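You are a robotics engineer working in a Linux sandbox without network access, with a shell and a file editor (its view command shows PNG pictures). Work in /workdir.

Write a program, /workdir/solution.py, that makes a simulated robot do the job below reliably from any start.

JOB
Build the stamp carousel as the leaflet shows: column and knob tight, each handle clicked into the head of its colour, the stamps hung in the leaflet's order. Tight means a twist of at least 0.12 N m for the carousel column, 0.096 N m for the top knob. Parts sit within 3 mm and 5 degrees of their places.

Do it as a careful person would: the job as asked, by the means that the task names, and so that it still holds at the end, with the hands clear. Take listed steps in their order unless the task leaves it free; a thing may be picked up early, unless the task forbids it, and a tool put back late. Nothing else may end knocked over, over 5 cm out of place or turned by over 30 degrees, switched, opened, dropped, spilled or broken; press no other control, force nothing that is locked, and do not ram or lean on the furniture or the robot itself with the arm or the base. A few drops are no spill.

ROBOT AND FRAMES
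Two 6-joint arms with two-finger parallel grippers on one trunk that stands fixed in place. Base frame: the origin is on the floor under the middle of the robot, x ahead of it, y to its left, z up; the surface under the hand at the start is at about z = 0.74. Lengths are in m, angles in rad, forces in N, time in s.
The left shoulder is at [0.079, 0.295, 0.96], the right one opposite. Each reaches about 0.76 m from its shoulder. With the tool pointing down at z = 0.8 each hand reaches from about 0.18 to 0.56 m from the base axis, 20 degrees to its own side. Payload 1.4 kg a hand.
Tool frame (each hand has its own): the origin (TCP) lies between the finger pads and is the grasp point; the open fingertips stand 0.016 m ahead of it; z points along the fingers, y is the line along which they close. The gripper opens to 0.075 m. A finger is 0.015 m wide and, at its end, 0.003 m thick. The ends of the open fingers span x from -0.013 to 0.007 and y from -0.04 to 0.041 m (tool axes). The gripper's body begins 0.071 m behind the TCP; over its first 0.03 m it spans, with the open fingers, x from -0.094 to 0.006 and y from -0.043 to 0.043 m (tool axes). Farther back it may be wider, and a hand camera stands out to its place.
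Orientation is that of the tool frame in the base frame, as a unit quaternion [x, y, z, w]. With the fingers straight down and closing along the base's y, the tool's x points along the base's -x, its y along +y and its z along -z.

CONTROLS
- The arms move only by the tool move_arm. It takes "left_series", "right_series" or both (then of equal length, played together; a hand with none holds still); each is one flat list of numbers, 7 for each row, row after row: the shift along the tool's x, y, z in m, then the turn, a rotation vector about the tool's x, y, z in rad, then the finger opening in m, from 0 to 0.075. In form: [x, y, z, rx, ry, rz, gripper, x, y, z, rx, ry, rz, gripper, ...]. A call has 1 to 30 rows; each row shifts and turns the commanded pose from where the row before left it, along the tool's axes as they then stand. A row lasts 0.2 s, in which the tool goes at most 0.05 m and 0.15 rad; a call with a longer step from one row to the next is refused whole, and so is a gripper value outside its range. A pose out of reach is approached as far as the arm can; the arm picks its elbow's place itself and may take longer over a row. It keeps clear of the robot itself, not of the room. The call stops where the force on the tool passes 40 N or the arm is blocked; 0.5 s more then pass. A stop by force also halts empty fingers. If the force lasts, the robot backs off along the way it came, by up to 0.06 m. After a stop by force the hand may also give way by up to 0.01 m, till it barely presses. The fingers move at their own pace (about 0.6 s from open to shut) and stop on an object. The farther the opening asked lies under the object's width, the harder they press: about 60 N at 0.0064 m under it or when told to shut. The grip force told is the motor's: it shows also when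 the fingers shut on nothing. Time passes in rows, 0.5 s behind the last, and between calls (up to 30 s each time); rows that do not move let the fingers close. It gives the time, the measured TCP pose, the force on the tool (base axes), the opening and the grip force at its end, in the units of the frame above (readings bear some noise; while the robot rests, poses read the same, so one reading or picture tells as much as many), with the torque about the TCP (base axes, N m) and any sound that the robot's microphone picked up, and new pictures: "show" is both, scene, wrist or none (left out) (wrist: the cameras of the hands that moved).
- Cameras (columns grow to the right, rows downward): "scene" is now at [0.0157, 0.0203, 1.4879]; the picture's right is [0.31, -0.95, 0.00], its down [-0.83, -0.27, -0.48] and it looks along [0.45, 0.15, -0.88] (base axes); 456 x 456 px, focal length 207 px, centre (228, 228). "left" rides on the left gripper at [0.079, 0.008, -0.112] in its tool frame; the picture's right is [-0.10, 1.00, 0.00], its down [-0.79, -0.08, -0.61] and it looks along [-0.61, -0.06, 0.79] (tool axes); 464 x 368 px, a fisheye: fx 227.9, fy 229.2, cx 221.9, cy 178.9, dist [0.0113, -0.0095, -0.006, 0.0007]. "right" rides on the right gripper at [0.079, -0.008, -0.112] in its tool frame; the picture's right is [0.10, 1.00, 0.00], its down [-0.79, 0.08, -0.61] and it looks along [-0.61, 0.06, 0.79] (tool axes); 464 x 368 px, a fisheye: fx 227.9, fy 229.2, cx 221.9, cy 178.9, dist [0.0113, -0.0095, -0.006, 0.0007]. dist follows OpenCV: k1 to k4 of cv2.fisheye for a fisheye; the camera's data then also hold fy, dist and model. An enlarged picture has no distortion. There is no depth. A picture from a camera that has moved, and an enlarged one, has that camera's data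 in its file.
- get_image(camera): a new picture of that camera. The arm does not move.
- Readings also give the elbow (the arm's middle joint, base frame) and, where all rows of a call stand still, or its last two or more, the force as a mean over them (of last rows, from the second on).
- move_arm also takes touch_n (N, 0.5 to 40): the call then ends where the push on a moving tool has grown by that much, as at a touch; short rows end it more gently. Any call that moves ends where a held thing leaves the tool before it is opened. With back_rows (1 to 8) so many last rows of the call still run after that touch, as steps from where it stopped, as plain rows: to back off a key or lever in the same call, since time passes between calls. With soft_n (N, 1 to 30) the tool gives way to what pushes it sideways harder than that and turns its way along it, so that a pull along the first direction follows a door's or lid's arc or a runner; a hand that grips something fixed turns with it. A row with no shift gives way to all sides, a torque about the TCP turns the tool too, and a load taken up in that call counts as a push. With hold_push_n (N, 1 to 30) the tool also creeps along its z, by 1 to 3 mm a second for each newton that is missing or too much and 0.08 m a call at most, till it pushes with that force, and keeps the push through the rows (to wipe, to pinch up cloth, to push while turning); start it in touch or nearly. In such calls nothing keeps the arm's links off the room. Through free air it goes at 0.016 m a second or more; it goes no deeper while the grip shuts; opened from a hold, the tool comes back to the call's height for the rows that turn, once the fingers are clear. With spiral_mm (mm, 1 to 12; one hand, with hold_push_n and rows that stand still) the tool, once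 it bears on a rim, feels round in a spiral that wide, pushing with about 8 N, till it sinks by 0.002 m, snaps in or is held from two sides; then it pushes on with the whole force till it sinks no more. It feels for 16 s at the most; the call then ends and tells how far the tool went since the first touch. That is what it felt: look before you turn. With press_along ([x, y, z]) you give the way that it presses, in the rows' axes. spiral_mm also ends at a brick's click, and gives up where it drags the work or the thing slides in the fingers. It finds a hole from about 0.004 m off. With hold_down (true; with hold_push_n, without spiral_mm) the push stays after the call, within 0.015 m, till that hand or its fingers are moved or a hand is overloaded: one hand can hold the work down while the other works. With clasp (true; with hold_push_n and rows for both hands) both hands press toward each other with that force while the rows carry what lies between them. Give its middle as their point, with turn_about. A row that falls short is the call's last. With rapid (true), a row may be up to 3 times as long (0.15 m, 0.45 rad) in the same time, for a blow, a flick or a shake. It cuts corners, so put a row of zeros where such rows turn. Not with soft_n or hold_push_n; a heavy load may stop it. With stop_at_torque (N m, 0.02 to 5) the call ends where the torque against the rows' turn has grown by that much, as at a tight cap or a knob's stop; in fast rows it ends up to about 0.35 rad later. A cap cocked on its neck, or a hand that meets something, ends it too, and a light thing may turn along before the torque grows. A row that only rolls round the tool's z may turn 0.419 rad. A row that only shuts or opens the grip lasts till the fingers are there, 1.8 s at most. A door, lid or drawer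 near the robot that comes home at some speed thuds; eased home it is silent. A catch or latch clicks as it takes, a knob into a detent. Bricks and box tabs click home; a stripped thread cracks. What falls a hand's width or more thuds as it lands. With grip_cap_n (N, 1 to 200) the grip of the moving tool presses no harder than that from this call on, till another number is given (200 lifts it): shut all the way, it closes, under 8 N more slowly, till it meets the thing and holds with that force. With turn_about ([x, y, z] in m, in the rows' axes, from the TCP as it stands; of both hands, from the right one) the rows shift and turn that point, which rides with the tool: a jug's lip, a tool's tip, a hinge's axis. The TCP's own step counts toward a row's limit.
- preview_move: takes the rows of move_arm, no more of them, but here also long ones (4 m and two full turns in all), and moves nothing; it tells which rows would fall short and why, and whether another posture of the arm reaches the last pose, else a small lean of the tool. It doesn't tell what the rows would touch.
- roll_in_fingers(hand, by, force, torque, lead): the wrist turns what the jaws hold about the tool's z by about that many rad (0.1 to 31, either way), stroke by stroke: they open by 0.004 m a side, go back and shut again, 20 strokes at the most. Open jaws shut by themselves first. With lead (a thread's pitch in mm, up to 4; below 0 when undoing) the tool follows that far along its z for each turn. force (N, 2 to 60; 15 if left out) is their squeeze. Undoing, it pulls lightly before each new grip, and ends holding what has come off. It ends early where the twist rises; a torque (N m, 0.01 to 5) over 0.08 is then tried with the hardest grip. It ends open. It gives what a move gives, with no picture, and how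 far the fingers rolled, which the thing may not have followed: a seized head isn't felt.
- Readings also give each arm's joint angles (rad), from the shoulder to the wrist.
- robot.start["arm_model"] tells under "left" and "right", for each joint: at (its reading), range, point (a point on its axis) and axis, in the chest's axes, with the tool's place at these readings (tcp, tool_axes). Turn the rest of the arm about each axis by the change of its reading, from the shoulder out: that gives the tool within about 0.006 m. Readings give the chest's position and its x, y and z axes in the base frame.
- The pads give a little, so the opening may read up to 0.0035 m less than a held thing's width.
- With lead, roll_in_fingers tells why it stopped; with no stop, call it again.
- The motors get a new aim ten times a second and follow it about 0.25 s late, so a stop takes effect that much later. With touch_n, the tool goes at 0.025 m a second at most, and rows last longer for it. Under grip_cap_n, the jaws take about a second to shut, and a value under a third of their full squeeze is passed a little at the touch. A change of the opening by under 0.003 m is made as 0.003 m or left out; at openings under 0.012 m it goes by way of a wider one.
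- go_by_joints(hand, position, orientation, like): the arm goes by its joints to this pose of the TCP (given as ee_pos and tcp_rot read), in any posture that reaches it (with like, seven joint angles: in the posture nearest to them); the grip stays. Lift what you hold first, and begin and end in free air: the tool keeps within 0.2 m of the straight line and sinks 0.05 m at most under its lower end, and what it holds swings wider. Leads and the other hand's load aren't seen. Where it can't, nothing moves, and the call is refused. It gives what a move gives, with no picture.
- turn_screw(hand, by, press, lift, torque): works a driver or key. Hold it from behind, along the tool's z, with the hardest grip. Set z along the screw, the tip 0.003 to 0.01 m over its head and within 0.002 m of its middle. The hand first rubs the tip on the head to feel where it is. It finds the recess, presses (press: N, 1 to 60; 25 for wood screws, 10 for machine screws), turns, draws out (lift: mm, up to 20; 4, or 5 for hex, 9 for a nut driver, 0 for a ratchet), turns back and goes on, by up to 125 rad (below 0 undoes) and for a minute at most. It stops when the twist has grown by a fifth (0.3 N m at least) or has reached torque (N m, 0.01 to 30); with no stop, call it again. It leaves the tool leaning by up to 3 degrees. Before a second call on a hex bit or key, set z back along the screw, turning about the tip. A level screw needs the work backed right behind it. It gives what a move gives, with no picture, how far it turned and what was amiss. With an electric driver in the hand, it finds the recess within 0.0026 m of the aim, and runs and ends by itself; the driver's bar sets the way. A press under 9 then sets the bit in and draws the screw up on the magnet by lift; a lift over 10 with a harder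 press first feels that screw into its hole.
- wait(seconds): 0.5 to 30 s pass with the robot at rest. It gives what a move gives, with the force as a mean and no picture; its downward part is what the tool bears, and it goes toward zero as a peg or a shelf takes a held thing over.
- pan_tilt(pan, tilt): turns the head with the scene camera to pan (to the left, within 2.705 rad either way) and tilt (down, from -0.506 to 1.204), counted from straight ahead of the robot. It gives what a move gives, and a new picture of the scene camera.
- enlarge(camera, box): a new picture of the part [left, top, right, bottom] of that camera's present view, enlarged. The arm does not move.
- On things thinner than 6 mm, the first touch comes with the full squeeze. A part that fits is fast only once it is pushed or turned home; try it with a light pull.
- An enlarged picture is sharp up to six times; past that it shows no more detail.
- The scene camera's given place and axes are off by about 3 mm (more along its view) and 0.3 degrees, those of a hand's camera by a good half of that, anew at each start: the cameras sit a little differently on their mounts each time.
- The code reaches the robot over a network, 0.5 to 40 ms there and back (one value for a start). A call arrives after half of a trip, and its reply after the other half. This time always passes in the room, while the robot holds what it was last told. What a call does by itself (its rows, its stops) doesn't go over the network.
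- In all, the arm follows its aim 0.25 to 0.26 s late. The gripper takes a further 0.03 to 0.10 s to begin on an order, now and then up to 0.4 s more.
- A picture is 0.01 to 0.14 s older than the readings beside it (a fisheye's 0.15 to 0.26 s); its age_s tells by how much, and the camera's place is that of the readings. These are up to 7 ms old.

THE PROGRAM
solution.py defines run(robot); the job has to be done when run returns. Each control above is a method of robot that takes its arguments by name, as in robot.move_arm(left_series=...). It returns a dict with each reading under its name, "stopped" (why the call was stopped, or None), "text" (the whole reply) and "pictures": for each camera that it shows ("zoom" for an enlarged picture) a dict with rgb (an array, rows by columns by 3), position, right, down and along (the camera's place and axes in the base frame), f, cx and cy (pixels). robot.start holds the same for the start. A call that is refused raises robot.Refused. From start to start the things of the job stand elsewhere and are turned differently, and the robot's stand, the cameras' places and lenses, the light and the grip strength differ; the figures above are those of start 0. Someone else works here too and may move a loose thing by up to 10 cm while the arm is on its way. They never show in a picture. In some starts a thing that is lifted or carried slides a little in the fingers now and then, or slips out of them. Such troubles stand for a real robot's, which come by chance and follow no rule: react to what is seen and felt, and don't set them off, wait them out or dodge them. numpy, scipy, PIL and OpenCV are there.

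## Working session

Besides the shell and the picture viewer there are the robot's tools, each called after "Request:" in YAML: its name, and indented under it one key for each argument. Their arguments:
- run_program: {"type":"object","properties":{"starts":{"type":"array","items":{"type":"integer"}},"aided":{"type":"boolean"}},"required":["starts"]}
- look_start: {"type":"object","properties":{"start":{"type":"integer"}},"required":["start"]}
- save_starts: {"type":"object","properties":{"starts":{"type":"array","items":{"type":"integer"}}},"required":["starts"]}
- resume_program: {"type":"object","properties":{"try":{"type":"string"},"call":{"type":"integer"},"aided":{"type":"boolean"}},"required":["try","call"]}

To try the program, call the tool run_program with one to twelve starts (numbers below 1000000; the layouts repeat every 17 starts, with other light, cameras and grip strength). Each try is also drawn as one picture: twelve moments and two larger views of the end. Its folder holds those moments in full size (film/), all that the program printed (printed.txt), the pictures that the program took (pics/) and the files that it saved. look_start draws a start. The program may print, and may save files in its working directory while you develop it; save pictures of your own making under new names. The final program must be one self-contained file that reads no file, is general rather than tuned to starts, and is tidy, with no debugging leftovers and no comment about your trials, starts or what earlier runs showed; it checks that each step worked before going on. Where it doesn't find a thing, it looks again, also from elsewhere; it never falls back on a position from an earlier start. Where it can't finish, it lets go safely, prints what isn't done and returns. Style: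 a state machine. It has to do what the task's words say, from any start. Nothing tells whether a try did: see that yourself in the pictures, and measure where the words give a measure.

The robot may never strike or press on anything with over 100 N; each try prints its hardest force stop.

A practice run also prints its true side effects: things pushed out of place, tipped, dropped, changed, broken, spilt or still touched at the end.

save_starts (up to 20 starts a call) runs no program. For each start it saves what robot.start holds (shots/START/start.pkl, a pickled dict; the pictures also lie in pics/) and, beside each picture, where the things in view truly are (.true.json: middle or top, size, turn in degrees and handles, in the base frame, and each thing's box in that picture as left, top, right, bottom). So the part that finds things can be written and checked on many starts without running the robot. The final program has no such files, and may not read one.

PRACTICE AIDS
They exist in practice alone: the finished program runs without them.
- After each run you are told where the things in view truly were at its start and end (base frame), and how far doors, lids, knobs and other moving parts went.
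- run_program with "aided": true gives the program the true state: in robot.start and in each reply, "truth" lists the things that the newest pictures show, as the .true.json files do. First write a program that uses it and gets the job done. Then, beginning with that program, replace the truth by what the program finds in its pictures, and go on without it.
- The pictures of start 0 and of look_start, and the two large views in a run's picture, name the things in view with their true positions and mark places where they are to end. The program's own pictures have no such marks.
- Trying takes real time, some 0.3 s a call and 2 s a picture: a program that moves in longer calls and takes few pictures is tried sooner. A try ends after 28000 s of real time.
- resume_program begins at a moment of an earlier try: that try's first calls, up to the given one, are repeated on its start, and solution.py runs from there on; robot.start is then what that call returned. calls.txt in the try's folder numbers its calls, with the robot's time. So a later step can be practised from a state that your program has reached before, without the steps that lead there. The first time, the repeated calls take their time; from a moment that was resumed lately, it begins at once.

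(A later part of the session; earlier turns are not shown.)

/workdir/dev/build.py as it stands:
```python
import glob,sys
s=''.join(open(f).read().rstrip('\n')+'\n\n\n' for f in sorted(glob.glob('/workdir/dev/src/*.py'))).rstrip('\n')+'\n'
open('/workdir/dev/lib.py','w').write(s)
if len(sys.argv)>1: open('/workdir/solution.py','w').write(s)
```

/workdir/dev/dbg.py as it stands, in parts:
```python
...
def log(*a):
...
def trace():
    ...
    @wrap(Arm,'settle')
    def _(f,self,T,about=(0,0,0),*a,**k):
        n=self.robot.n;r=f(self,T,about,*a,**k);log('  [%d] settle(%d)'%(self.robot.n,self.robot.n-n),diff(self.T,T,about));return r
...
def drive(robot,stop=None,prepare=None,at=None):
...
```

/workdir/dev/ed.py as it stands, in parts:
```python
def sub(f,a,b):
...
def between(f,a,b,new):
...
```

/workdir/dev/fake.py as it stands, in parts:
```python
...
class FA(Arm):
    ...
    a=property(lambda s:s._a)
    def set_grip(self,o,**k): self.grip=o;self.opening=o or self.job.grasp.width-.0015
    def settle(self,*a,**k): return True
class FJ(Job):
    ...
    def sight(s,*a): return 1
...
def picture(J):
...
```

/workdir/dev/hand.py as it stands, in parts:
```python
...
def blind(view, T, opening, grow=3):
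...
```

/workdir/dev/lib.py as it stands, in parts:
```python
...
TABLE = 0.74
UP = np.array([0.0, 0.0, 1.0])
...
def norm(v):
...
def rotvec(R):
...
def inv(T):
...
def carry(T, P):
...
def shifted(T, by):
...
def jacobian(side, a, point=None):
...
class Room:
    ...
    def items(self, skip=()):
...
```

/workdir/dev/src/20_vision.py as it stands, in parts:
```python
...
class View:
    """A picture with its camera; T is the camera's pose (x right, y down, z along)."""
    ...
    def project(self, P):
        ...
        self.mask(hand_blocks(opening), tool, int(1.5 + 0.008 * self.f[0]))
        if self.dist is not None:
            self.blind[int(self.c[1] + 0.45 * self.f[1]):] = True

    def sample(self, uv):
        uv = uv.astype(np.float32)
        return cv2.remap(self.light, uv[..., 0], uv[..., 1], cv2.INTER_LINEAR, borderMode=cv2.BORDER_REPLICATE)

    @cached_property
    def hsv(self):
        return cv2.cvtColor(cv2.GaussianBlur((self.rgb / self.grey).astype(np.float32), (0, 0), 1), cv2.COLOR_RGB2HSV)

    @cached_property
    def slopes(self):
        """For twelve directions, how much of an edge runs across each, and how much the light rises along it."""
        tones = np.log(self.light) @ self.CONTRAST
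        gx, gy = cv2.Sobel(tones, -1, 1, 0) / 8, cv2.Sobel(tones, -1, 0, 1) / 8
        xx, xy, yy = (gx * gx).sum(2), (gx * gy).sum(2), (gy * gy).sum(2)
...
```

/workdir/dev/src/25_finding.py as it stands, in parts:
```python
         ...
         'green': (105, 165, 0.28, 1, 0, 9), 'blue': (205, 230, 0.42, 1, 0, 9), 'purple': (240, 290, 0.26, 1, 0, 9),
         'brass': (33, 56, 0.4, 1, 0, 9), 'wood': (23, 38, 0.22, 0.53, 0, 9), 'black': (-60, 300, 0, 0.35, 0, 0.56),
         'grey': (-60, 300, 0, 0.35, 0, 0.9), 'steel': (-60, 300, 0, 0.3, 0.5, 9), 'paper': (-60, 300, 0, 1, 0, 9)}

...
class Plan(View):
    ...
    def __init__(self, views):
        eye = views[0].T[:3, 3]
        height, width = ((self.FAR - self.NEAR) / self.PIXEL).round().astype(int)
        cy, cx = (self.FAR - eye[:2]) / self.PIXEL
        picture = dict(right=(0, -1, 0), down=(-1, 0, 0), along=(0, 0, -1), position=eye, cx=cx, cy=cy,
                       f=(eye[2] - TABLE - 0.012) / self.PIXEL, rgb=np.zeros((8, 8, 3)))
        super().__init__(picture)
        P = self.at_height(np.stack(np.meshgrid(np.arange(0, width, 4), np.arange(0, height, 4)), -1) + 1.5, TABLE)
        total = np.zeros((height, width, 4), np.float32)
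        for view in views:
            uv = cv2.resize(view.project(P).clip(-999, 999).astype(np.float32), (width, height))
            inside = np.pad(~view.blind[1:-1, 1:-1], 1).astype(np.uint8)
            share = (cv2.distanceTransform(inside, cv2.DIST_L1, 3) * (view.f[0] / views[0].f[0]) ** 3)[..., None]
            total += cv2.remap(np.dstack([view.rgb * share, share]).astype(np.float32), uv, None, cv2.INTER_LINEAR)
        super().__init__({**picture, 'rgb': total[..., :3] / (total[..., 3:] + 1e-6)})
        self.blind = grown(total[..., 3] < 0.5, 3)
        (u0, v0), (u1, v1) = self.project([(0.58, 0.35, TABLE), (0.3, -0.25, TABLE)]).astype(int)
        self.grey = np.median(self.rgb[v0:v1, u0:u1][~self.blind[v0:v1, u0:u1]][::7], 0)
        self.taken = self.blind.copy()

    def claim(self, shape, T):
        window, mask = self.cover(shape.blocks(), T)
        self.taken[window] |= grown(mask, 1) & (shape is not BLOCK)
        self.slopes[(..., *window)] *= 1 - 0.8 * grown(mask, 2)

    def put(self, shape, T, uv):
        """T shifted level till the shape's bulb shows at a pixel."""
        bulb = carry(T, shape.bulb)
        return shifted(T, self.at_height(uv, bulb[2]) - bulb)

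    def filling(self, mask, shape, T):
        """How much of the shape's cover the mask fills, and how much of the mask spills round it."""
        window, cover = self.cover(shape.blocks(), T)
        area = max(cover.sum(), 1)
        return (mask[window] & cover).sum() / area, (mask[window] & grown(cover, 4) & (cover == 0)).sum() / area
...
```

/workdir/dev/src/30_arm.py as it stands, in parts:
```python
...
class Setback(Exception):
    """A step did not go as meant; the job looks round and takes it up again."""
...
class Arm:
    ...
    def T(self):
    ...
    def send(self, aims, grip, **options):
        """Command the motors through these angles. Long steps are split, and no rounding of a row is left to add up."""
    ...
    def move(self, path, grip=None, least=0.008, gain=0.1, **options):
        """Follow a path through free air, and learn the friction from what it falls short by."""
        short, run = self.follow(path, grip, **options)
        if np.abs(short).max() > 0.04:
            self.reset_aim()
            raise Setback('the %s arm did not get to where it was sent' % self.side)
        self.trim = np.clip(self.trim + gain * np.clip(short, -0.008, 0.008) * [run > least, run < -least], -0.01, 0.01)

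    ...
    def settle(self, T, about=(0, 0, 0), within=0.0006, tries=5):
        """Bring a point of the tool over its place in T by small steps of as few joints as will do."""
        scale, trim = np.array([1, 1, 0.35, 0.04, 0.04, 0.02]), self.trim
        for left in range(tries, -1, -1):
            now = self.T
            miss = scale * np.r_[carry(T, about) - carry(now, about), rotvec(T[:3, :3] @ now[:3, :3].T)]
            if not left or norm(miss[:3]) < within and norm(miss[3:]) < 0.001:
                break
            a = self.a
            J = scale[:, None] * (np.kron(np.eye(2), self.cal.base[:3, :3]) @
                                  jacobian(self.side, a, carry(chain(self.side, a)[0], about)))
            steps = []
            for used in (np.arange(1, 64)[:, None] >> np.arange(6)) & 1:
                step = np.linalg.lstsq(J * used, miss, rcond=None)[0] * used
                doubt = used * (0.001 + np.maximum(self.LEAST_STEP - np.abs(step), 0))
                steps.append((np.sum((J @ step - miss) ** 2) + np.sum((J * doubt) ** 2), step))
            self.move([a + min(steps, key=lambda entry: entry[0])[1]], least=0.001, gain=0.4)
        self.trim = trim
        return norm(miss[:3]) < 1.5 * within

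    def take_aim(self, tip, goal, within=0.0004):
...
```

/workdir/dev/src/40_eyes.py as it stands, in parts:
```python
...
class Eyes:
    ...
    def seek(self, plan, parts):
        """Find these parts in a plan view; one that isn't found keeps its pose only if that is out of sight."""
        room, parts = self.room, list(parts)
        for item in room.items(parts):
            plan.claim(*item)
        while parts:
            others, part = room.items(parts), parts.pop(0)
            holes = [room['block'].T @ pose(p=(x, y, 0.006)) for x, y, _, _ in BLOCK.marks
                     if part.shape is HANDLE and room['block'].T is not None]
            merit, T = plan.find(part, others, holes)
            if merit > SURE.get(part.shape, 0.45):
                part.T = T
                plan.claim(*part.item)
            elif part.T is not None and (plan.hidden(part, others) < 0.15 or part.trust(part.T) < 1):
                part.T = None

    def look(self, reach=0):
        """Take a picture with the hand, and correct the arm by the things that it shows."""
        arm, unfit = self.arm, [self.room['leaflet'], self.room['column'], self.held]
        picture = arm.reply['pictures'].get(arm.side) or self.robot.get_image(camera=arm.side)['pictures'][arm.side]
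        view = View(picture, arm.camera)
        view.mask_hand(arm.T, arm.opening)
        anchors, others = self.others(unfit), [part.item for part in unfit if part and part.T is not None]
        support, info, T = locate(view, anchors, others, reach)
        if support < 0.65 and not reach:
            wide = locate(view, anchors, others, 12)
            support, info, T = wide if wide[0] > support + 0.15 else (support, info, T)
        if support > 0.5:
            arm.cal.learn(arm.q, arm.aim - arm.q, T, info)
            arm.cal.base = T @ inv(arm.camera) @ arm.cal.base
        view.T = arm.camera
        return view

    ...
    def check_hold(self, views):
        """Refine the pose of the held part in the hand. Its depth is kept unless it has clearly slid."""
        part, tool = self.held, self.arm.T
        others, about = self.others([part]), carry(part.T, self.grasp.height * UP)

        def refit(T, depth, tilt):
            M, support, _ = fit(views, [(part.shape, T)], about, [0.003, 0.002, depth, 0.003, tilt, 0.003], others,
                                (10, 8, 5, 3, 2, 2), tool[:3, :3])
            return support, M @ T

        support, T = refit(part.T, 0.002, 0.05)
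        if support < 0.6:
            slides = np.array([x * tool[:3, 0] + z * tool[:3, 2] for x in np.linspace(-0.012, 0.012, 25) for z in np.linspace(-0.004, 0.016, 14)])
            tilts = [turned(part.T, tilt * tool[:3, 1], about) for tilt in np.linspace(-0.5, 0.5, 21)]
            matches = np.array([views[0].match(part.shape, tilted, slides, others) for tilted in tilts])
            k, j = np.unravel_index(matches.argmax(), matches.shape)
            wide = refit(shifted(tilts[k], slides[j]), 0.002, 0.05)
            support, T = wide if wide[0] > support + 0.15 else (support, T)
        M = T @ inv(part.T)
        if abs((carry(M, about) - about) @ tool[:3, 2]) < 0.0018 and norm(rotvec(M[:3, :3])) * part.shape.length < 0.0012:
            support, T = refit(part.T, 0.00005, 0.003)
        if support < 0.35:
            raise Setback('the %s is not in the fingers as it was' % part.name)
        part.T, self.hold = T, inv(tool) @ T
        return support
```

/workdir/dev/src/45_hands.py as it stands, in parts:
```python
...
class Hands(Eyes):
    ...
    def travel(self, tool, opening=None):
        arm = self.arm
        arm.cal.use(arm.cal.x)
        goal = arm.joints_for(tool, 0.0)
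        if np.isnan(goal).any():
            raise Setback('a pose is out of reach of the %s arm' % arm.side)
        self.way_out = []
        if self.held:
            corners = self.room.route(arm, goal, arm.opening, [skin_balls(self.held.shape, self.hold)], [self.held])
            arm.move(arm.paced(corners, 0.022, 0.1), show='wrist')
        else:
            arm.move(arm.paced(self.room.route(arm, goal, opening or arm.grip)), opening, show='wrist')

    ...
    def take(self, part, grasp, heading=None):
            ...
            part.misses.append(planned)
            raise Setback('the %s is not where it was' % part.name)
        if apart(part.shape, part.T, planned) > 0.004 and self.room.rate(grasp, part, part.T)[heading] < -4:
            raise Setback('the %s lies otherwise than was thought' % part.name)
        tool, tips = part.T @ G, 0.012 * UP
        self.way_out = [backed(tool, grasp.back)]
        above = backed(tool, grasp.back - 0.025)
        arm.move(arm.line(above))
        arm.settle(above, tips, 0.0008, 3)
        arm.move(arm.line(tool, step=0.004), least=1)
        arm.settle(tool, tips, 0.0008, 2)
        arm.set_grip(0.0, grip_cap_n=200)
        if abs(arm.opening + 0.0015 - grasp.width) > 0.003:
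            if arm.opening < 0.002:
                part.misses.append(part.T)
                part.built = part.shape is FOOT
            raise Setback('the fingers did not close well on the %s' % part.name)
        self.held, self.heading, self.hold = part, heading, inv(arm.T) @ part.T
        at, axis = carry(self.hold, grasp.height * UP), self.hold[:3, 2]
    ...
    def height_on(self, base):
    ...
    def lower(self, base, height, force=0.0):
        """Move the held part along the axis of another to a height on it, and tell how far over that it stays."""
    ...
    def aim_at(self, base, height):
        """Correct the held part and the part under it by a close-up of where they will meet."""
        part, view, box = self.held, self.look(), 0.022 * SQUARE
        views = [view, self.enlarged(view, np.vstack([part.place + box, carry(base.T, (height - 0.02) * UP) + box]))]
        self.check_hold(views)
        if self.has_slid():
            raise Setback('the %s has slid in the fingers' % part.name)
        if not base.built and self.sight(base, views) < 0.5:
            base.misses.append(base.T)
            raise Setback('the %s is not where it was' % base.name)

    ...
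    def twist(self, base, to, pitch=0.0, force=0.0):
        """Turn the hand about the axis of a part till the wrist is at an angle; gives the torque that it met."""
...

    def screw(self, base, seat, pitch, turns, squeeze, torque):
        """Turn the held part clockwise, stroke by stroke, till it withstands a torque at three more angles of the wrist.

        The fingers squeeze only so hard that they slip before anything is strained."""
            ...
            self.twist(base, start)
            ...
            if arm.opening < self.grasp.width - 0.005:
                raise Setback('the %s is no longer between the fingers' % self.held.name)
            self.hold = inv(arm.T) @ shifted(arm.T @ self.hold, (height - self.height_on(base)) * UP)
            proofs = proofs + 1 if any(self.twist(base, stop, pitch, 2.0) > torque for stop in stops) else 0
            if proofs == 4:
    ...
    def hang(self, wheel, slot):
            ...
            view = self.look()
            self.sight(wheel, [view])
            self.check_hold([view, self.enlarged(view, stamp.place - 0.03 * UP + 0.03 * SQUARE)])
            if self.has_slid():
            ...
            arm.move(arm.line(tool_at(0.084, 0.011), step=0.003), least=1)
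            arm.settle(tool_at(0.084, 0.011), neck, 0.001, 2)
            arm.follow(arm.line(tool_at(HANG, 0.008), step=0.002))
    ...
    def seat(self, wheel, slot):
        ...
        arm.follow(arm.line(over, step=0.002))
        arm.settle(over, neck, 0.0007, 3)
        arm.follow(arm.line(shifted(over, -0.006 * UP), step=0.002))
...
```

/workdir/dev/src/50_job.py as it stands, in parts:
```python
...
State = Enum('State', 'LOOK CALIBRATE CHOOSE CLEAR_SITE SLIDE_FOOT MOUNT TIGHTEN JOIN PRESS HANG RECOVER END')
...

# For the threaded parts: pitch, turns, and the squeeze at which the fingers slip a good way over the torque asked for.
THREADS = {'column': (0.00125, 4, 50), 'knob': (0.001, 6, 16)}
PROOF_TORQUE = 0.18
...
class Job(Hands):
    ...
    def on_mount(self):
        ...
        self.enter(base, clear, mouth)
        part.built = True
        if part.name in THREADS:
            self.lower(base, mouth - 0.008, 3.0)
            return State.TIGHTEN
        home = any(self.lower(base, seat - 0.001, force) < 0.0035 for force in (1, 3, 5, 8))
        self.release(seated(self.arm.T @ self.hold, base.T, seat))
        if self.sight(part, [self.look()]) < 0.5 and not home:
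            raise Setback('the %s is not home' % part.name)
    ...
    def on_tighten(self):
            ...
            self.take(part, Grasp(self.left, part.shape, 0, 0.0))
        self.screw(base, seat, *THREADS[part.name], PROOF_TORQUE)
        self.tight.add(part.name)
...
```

View /workdir/tmp/m.png

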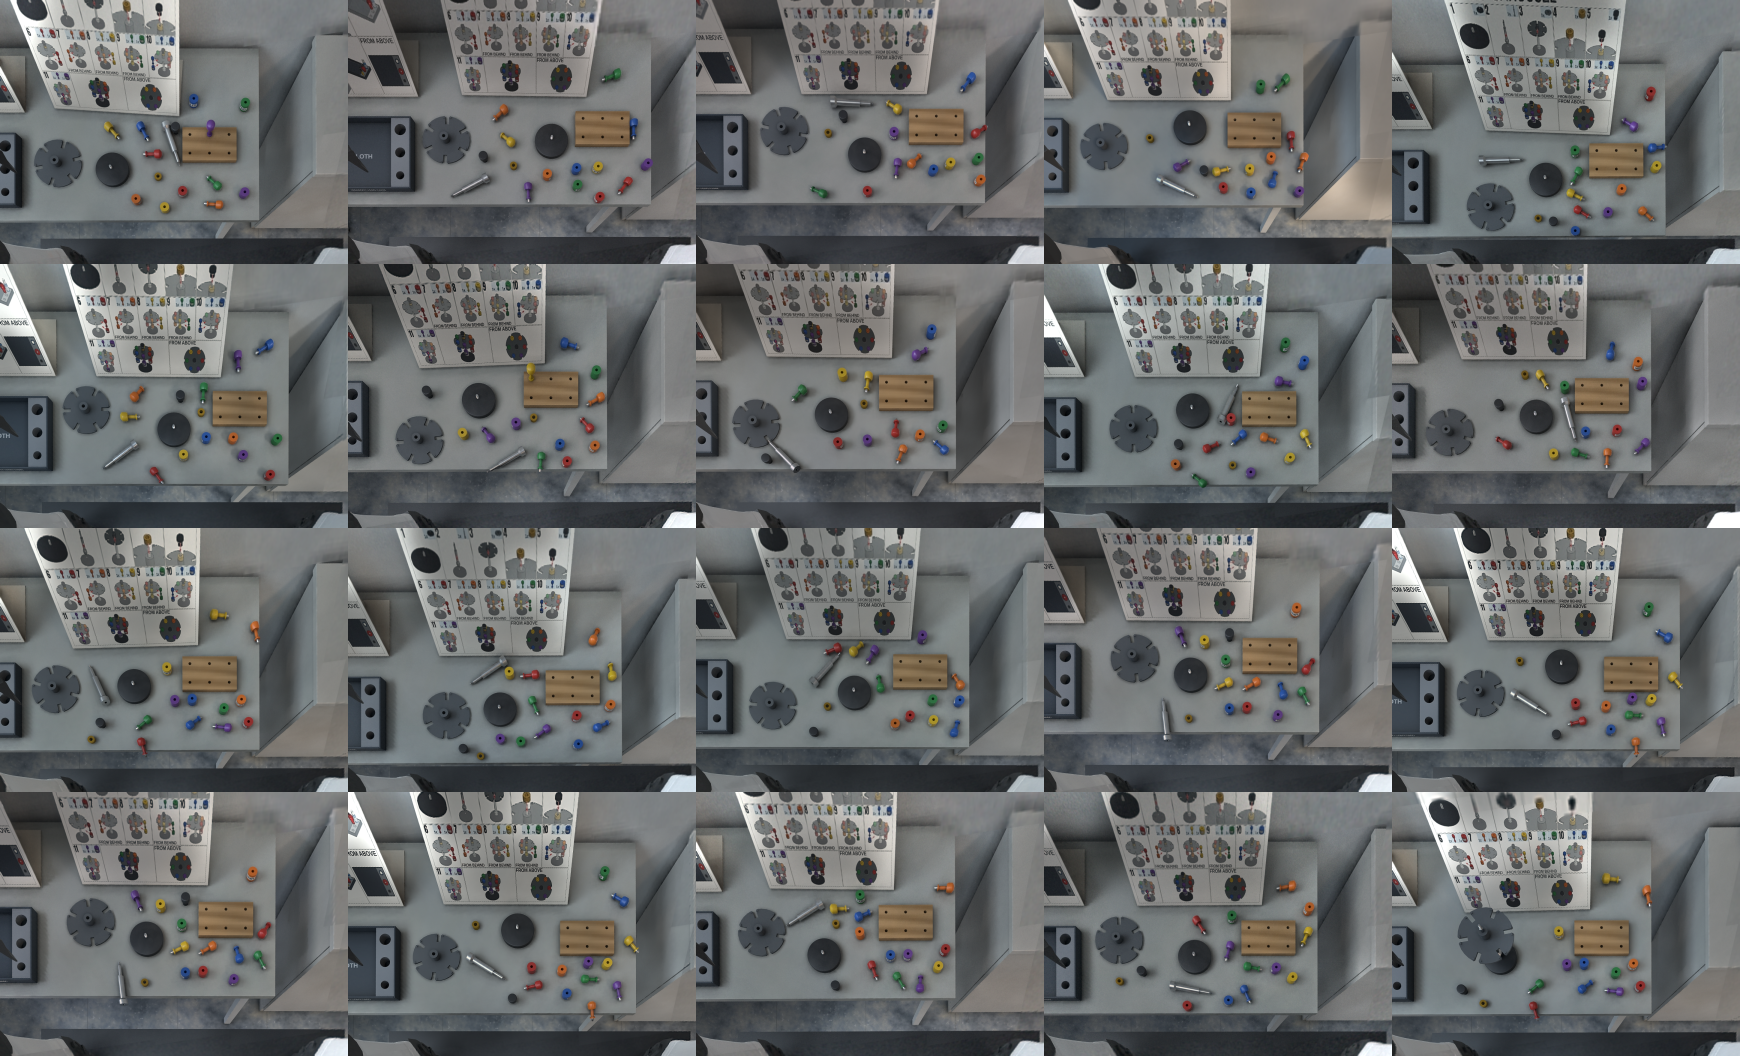

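```bash
cd /workdir/dev; cat ed.py; python3 - <<'E'
from ed import *
f='src/20_vision.py'
between(f,"    @cached_property\n    def hsv(self):","    @cached_property\n    def slopes","") if False else None
s=open(f).read();a=s.index("    @cached_property\n    def hsv(self):");b=s.index("    @cached_property\n    def slopes");open(f,'w').write(s[:a]+s[b:])
f='src/25_finding.py'
s=open(f).read()
old=s[s.index("        (u0, v0), (u1, v1) = self.project([(0.58"):s.index("    def claim")]
new='''        self.taken = self.blind.copy()

    @cached_property
    def hsv(self):
        """Hue, saturation and brightness against the bare table nearby."""
        (u0, v0), (u1, v1) = self.project([(0.58, 0.35, TABLE), (0.3, -0.25, TABLE)]).astype(int)
        grey = np.median(self.rgb[v0:v1, u0:u1][~self.blind[v0:v1, u0:u1]][::7], 0)
        hsv = cv2.cvtColor(cv2.GaussianBlur((self.rgb / grey).astype(np.float32), (0, 0), 1), cv2.COLOR_RGB2HSV)
        saturation, value, level = hsv[::8, ::8, 1], hsv[::8, ::8, 2], 1.0
        for _ in range(4):
            bare = np.exp(-(np.log(value / level + 1e-6) / 0.2) ** 2 - (saturation / 0.12) ** 2) * ~self.blind[::8, ::8]
            level = (cv2.GaussianBlur(bare * value, (0, 0), 7) + 1e-3) / (cv2.GaussianBlur(bare, (0, 0), 7) + 1e-3)
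        hsv[..., 2] /= cv2.resize(level, tuple(self.size))
        return hsv

'''
open(f,'w').write(s.replace(old,new).replace("'black': (-60, 300, 0, 0.35, 0, 0.56)","'black': (-60, 300, 0, 0.35, 0, 0.55)").replace("'grey': (-60, 300, 0, 0.35, 0, 0.9)","'grey': (-60, 300, 0, 0.35, 0, 0.82)"))
f='src/30_arm.py'
sub(f,"""        if np.abs(short).max() > 0.04:
""","""        if np.abs(short).max() > 0.09 or norm(jacobian(self.side, self.a)[:3] @ short) > 0.02:
""")
s=open(f).read()
old=s[s.index("    def settle("):s.index("            a = self.a\n            J = scale")]
new='''    def settle(self, T, about):
        """Bring a point of the tool over its place in T by small steps of as few joints as will do."""
        scale, trim = np.array([1, 1, 0.35, 0.04, 0.04, 0.02]), self.trim
        for within in np.linspace(0.0007, 0.0021, 7):
            now = self.T
            miss = scale * np.r_[carry(T, about) - carry(now, about), rotvec(T[:3, :3] @ now[:3, :3].T)]
            if norm(miss[:3]) < within and norm(miss[3:]) < 1.4 * within:
                break
'''
s=s.replace(old,new).replace("        return norm(miss[:3]) < 1.5 * within\n","")
s=s.replace('''    def set_grip(self''','''    def picture(self):
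        """A picture from the hand. It is older than the readings, so it counts only once these have stood still."""
        for _ in range(5):
            before = self.q
            self.send([self.aim], self.grip, show='wrist')
            if np.abs(self.q - before).max() < 0.003:
                break
        return self.reply['pictures'][self.side]

    def set_grip(self''')
open(f,'w').write(s)
f='src/40_eyes.py'
sub(f,"""        picture = arm.reply['pictures'].get(arm.side) or self.robot.get_image(camera=arm.side)['pictures'][arm.side]
        view = View(picture, arm.camera)
""","""        view = View(arm.picture(), arm.camera)
""")
sub(f,"for item in room.items(parts):\n            plan.claim","for item in room.items(parts) + room.fences:\n            plan.claim")
sub(f,"        if support < 0.6:\n            slides","        if support < 0.7:\n            slides")
sub(f,"np.linspace(-0.004, 0.016, 14)","np.linspace(-0.012, 0.018, 21)")
f='src/45_hands.py'
s=open(f).read().replace(", show='wrist'","").replace("arm.settle(above, tips, 0.0008, 3)","arm.settle(above, tips)").replace("arm.settle(tool, tips, 0.0008, 2)","arm.settle(tool, tips)").replace("neck, 0.001, 2)","neck)").replace("neck, 0.0007, 3)","neck)")
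open(f,'w').write(s)
sub(f,"""        if not base.built and self.sight(base, views) < 0.5:
""","""        if self.sight(base, views) < 0.5:
""")
sub(f,"""            self.sight(wheel, [view])
""","""            if self.sight(wheel, [view]) < 0.5:
                raise Setback('the wheel is not where it was')
""")
sub(f,"""    def screw(self, base""","""    def rehold(self, base, height):
        \"\"\"Take it as known that the held part is at this height on another.\"\"\"
        self.hold = inv(self.arm.T) @ shifted(self.arm.T @ self.hold, (height - self.height_on(base)) * UP)

    def engage(self, base, start, pitch):
        \"\"\"Press the held part down till it bears on the start of its thread, and turn it in before it is first let go.\"\"\"
        if not any(self.lower(base, start - beyond, 3.0) > beyond / 2 for beyond in (0.003, 0.008, 0.016)):
            raise Setback('the %s meets no thread' % self.held.name)
        self.rehold(base, start)
        self.twist(base, -1.85, pitch, 2.0)

    def screw(self, base""")
sub(f,"""                raise Setback('the %s is no longer between the fingers' % self.held.name)
            self.hold = inv(arm.T) @ shifted(arm.T @ self.hold, (height - self.height_on(base)) * UP)
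""","""                self.held.built = False
                raise Setback('the %s is no longer between the fingers' % self.held.name)
            self.rehold(base, height)
""")
f='src/50_job.py'
sub(f,"""# For the threaded parts: pitch, turns, and the squeeze at which the fingers slip a good way over the torque asked for.
THREADS = {'column': (0.00125, 4, 50), 'knob': (0.001, 6, 16)}""","""# For the threaded parts: the height at which the thread takes, its pitch and its turns, and the squeeze at which
# the fingers slip a good way over the torque asked for.
THREADS = {'column': (0.027, 0.00125, 4, 50), 'knob': (0.1383, 0.001, 6, 16)}""")
sub(f,"""        part.built = True
        if part.name in THREADS:
            self.lower(base, mouth - 0.008, 3.0)
            return State.TIGHTEN
""","""        if part.name in THREADS:
            self.engage(base, *THREADS[part.name][:2])
        part.built = True
        if part.name in THREADS:
            return State.TIGHTEN
""")
sub(f,"*THREADS[part.name], PROOF_TORQUE","*THREADS[part.name][1:], PROOF_TORQUE")
s=open('dbg.py').read().replace("def _(f,self,T,about=(0,0,0),*a,**k):","def _(f,self,T,about,*a,**k):");open('dbg.py','w').write(s)
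E
python3 build.py; python3 chk.py; grep -n "show\|def get_image\|def look\|def sight\|def check_hold" fake.py | head; (python3 t4.py 0 1 2 3 4 5 6 7 8 & python3 t4.py 9 10 11 12 13 14 15 16; wait) | sort -n
```

```text
def sub(f,a,b):
    s=open('/workdir/dev/src/'+f).read();assert s.count(a)==1,(f,s.count(a),a);open('/workdir/dev/src/'+f,'w').write(s.replace(a,b))
def between(f,a,b,new):
    s=open('/workdir/dev/src/'+f).read();assert s.count(a)==1,(f,s.count(a),a);i=s.index(a);j=s.index(b,i+1) if b else len(s)
    open('/workdir/dev/src/'+f,'w').write(s[:i]+new+s[j:])
attrs never set set()
longest line 146 lines 2142
30:    def look(s,*a): s.others()
32:    def sight(s,*a): return 1
33:    def check_hold(s,*a): return 1
0 0.3 12.2s 94 98 105 86 81 90 101 90 88 94 76 74 74 74 71 68 100 60 44 | false 13  0  0  0  0  0  0  0  0  0  0  0  0  5 38 28 []
1 0.3 12.7s 93 93 104 83 88 95 78 84 94 92 74 70 91 67 61 67 101 96 43 | false 17  0  0  0  0  0  0  0  0  0  0  0  0  0 37 25 []
2 0.2 12.9s 79 102 109 87 91 95 94 92 96 85 88 86 78 68 81 75 100 95 53 | false 19  0  0  0  0  0  0  0  0  0  0  0  0  0 29 27 []
3 0.2 12.9s 81 81 98 78 95 101 91 95 90 89 74 79 74 73 79 63 102 94 35 | false 16  0  0  0  0  0  0  0  0  0  0  0  0  0 35 30 []
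4 0.2 13.0s 90 95 104 84 92 100 101 89 85 93 68 76 72 67 87 70 91 94 47 | false 11  0  0  0  0  0  0  0  0  0  0  0  0  0 33 25 []
5 0.2 12.1s 91 95 109 87 89 101 90 92 92 90 66 88 75 71 74 69 101 96 35 | false  9  0  0  0  0  0  0  0  0  0  0  0  0  7 29 29 []
6 0.2 12.6s 76 96 102 87 91 86 102 97 96 91 81 77 60 69 73 76 102 96 33 | false 15  0  0  0  0  0  0  0  0  0  0  0  0  7 49 26 []
7 0.2 13.5s 82 106 108 85 89 95 103 87 98 95 91 77 77 64 72 77 102 89 64 | false 15  0  0  0  0  0  0  0  0  0  0  0  0  0 41 26 []
8 0.2 11.9s 91 101 107 86 93 98 87 95 96 86 77 77 73 72 67 67 100 95 54 | false 10  0  0  0  0  0  0  0  0  0  0  0  0  5 31 27 []
9 0.3 12.2s 90 90 98 78 89 93 99 90 92 93 76 71 74 66 74 67 96 91 47 | false 14  0  0  0  0  0  0  0  0  0  0  0  0  7 36 30 []
10 0.3 13.0s 83 105 109 91 87 78 91 94 102 95 76 76 77 61 85 69 96 97 58 | false 14  0  0  0  0  0  0  0  0  0  0  0  0  5 37 26 []
11 0.3 13.3s 81 95 103 83 89 71 98 90 84 90 69 81 93 65 80 60 98 91 47 | false 11  0  0  0  0  0  0  0  0  0  0  0  0  5 28 27 []
12 0.2 13.2s 93 100 106 86 93 82 91 93 88 95 65 81 87 84 84 69 96 98 62 | false 10  0  0  0  0  0  0  0  0  0  0  0  0  8 33 26 []
13 0.2 13.2s 76 106 106 87 100 87 95 83 90 86 93 73 78 66 84 65 97 95 58 | false 17  0  0  0  0  0  0  0  0  0  0  0  0  9 30 28 []
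14 0.2 12.2s 76 89 98 78 95 99 100 89 91 89 74 76 76 77 67 61 100 101 47 | false 17  0  0  0  0  0  0  0  0  0  0  0  0  5 35 25 []
15 0.2 12.6s 91 102 104 82 90 99 100 77 76 81 72 76 80 59 81 81 104 95 45 | false 16  0  0  0  0  0  0  0  0  0  0  0  0  4 39 26 []
16 0.3 13.0s 94 95 104 84 97 96 95 87 81 87 71 75 78 64 65 69 99 91 36 | false 12  0  0  0  0  0  0  0  0  0  0  0  0  4 36 24 []Traceback (most recent call last):
  File "<stdin>", line 26, in <module>
  File "/workdir/dev/ed.py", line 2, in sub
    s=open('/workdir/dev/src/'+f).read();assert s.count(a)==1,(f,s.count(a),a);open('/workdir/dev/src/'+f,'w').write(s.replace(a,b))
      ~~~~^^^^^^^^^^^^^^^^^^^^^^^
FileNotFoundError: [Errno 2] No such file or directory: '/workdir/dev/src/src/30_arm.py'
```

```bash
cd /workdir/dev; cat > ed.py <<'E'
def path(f): return '/workdir/dev/src/'+f.split('/')[-1]
def sub(f,a,b):
    s=open(path(f)).read();assert s.count(a)==1,(f,s.count(a),a);open(path(f),'w').write(s.replace(a,b))
def between(f,a,b,new):
    s=open(path(f)).read();assert s.count(a)==1,(f,s.count(a),a);i=s.index(a);j=s.index(b,i+1) if b else len(s)
    open(path(f),'w').write(s[:i]+new+s[j:])
E
python3 - <<'E'
from ed import *
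f='src/30_arm.py'
sub(f,"""        if np.abs(short).max() > 0.04:
""","""        if np.abs(short).max() > 0.09 or norm(jacobian(self.side, self.a)[:3] @ short) > 0.02:
""")
s=open(f).read()
old=s[s.index("    def settle("):s.index("            a = self.a\n            J = scale")]
new='''    def settle(self, T, about):
        """Bring a point of the tool over its place in T by small steps of as few joints as will do."""
        scale, trim = np.array([1, 1, 0.35, 0.04, 0.04, 0.02]), self.trim
        for within in np.linspace(0.0007, 0.0021, 7):
            now = self.T
            miss = scale * np.r_[carry(T, about) - carry(now, about), rotvec(T[:3, :3] @ now[:3, :3].T)]
            if norm(miss[:3]) < within and norm(miss[3:]) < 1.4 * within:
                break
'''
s=s.replace(old,new).replace("        return norm(miss[:3]) < 1.5 * within\n","")
s=s.replace('''    def set_grip(self''','''    def picture(self):
        """A picture from the hand. It is older than the readings, so it counts only once these have stood still."""
        for _ in range(5):
            before = self.q
            self.send([self.aim], self.grip, show='wrist')
            if np.abs(self.q - before).max() < 0.003:
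                break
        return self.reply['pictures'][self.side]

    def set_grip(self''')
open(f,'w').write(s)
f='src/40_eyes.py'
sub(f,"""        picture = arm.reply['pictures'].get(arm.side) or self.robot.get_image(camera=arm.side)['pictures'][arm.side]
        view = View(picture, arm.camera)
""","""        view = View(arm.picture(), arm.camera)
""")
sub(f,"for item in room.items(parts):\n            plan.claim","for item in room.items(parts) + room.fences:\n            plan.claim")
sub(f,"        if support < 0.6:\n            slides","        if support < 0.7:\n            slides")
sub(f,"np.linspace(-0.004, 0.016, 14)","np.linspace(-0.012, 0.018, 21)")
f='src/45_hands.py'
s=open(f).read().replace(", show='wrist'","").replace("arm.settle(above, tips, 0.0008, 3)","arm.settle(above, tips)").replace("arm.settle(tool, tips, 0.0008, 2)","arm.settle(tool, tips)").replace("neck, 0.001, 2)","neck)").replace("neck, 0.0007, 3)","neck)")
open(f,'w').write(s)
sub(f,"""        if not base.built and self.sight(base, views) < 0.5:
""","""        if self.sight(base, views) < 0.5:
""")
sub(f,"""            self.sight(wheel, [view])
""","""            if self.sight(wheel, [view]) < 0.5:
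                raise Setback('the wheel is not where it was')
""")
sub(f,"""    def screw(self, base""","""    def rehold(self, base, height):
        \"\"\"Take it as known that the held part is at this height on another.\"\"\"
        self.hold = inv(self.arm.T) @ shifted(self.arm.T @ self.hold, (height - self.height_on(base)) * UP)

    def engage(self, base, start, pitch):
        \"\"\"Press the held part down till it bears on the start of its thread, and turn it in before it is first let go.\"\"\"
        if not any(self.lower(base, start - beyond, 3.0) > beyond / 2 for beyond in (0.003, 0.008, 0.016)):
            raise Setback('the %s meets no thread' % self.held.name)
        self.rehold(base, start)
        self.twist(base, -1.85, pitch, 2.0)

    def screw(self, base""")
sub(f,"""                raise Setback('the %s is no longer between the fingers' % self.held.name)
            self.hold = inv(arm.T) @ shifted(arm.T @ self.hold, (height - self.height_on(base)) * UP)
""","""                self.held.built = False
                raise Setback('the %s is no longer between the fingers' % self.held.name)
            self.rehold(base, height)
""")
f='src/50_job.py'
sub(f,"""# For the threaded parts: pitch, turns, and the squeeze at which the fingers slip a good way over the torque asked for.
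THREADS = {'column': (0.00125, 4, 50), 'knob': (0.001, 6, 16)}""","""# For the threaded parts: the height at which the thread takes, its pitch and its turns, and the squeeze at which
# the fingers slip a good way over the torque asked for.
THREADS = {'column': (0.027, 0.00125, 4, 50), 'knob': (0.1383, 0.001, 6, 16)}""")
sub(f,"""        part.built = True
        if part.name in THREADS:
            self.lower(base, mouth - 0.008, 3.0)
            return State.TIGHTEN
""","""        if part.name in THREADS:
            self.engage(base, *THREADS[part.name][:2])
        part.built = True
        if part.name in THREADS:
            return State.TIGHTEN
""")
sub(f,"*THREADS[part.name], PROOF_TORQUE","*THREADS[part.name][1:], PROOF_TORQUE")
s=open('dbg.py').read().replace("def _(f,self,T,about=(0,0,0),*a,**k):","def _(f,self,T,about,*a,**k):");open('dbg.py','w').write(s)
E
python3 build.py; python3 chk.py; cat fake.py; grep -n "show=" src/*.py
cat > /workdir/solution.py <<'E'
import sys
sys.path.insert(0,'/workdir/dev')
from dbg import *
def run(robot):
    drive(robot, stop=lambda J: sum(J.setbacks.values())>=9)
E
```

```text
attrs never set set()
longest line 146 lines 2164
"""offline kinematic run of the job: perfect execution, no pictures"""
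from lib import *
import lib,pickle,sys,time
from dv import *
np.set_printoptions(precision=2,suppress=True,linewidth=200)
class Ref(Exception): pass
class FR:
    Refused=Ref
    def __init__(s,st): s.start=st
    def go_by_joints(s,**k): raise Ref()
class FA(Arm):
    def follow(self,path,grip=None,force=(0,0,0),dwell=2,**o):
        path=np.array(path);assert not np.isnan(path).any()
        self._a=path[-1];self.grip=self.grip if grip is None else grip;self.opening=self.grip or self.opening
        if force[2]<-10: self.clicked=True
        return np.zeros(6),np.zeros(6)
    a=property(lambda s:s._a)
    def set_grip(self,o,**k): self.grip=o;self.opening=o or self.job.grasp.width-.0015
    def settle(self,*a,**k): return True
class FJ(Job):
    def __init__(s,k):
        st=pickle.load(open('/workdir/shots/%d/start.pkl'%k,'rb'));lib.Arm=FA;super().__init__(FR(st));s.k=k;s.log=[];s.worst=0
        C=pickle.load(open('/workdir/tmp/cal_%d.pkl'%k,'rb'))
        for A in s.arms:
            A._a=PARKED[A.side];A.job=s;x=Calibration.USUAL.copy();o=C[A.side][1];x[:6]=o[:6];x[12:18]=o[12:18];A.cal.use(x);A.cal.sightings=[1]
        for n,T in pickle.load(open('/workdir/tmp/map_%d.pkl'%k,'rb')): s.room[n].T=T
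    def survey(s):
        s.use(None)
        if DRAW: frames.append(picture(s))
    def look(s,*a): s.others()
    def enlarged(s,*a): pass
    def sight(s,*a): return 1
    def check_hold(s,*a): return 1
    def screw(s,base,*a):
        s.twist(base,1.85);s.twist(base,-1.85)
    def take(s,part,g,h=None):
        m=s.room.rate(g,part,part.T).max();s.log.append('%s[%s%d %d %.1f'%(short(part.name),g.arm.side[0].upper(),g.grip,round(np.degrees(g.lean)),m));s.worst=min(s.worst,m);super().take(part,g,h)
    def spun(s,goal,way=RISE):
        m=s.room.rate(s.grasp,s.held,goal,way).max();s.worst=min(s.worst,m)
        s.log[-1]+=' %.1f]%s'%(m,{'put':'>%.0f,%.0f'%tuple(goal[:2,3]*100),'enter':'IN','hang':'HANG'}[sys._getframe(1).f_code.co_name]);return super().spun(goal,way)
    def drag(s,part,g,h,site):
        d=norm(flat(site-part.place));super().drag(part,g,h,site);s.log[-1]+=']drag%.0f'%(d*100)
def short(n):
    w=n.split();return n if len(w)==1 else w[0][0]+{'head':'H','handle':'h','stamp':'S'}[w[1]]
COLS=dict(red=(220,0,0),orange=(255,130,0),yellow=(220,200,0),green=(0,160,0),blue=(0,80,255),purple=(150,0,200),brass=(150,120,0),wood=(200,170,120),black=(0,0,0),grey=(120,120,120),steel=(0,170,170),paper=(220,220,220))
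def picture(J):
    im=np.full((330,480,3),255,np.uint8);f=lambda P:np.stack([(0.6-P[...,1])*500,(0.8-P[...,0])*500],-1).astype(np.int32)
    for p in sorted([p for p in J.room.parts.values() if p.T is not None],key=lambda p:p.T[2,3]):
        for b in p.shape.blocks(): cv2.fillConvexPoly(im,cv2.convexHull(f(carry(p.T,b))),COLS[p.colour])
    if J.room.ground is not None: cv2.rectangle(im,*map(tuple,f(J.room.ground)),(0,0,0))
    if J.site is not None: cv2.circle(im,tuple(f(J.site)),40,(255,0,0))
    cv2.putText(im,'%d: %s'%(J.k,J.log[-1] if J.log else ''),(5,20),0,.6,(0,0,0),2);return im
DRAW=1;frames=[]
if __name__=='__main__':
    for k in map(int,sys.argv[1:]):
        t=time.time();J=FJ(k);J.MOST_SETBACKS=2;frames.clear();J.run()
        print('##',k,'%.0fs'%(time.time()-t),'site',J.site,'n',len(J.log),'worst %.1f'%J.worst,'\n  ',' '.join(J.log),flush=True)
        pickle.dump(frames,open('/workdir/tmp/fr_%d.pkl'%k,'wb'))
src/30_arm.py:227:            self.send([self.aim], self.grip, show='wrist')
```

```bash
cd /workdir/dev; python3 - <<'E'
from ed import *
sub('50_job.py',"""        if part.name in THREADS:
            self.engage(base, *THREADS[part.name][:2])
        part.built = True
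        if part.name in THREADS:
            return State.TIGHTEN
""","""        part.built = True
        if part.name in THREADS:
            self.engage(base, *THREADS[part.name][:2])
            return State.TIGHTEN
""")
sub('45_hands.py',"""            raise Setback('the %s meets no thread'""","""            self.held.built = False
            raise Setback('the %s meets no thread'""")
E
python3 build.py; python3 chk.py; (while true; do echo "$(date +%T) $(ps -eo rss,pcpu,comm | awk '/python/{r+=$1;c+=$2;n++}END{print n,r/1024,c}') $(cat /sys/fs/cgroup/memory.current 2>/dev/null)"; sleep 120; done > /workdir/tmp/mon.txt 2>&1 &) ; df -h /workdir | tail -1; du -sh /workdir/runs; free -m; nproc
```

```text
attrs never set set()
longest line 146 lines 2164
/dev/vda        252G  2.9G   79G   4% /
1.3G	/workdir/runs
               total        used        free      shared  buff/cache   available
Mem:            3984         384        3323          13         502        3600
Swap:              0           0           0
2
```

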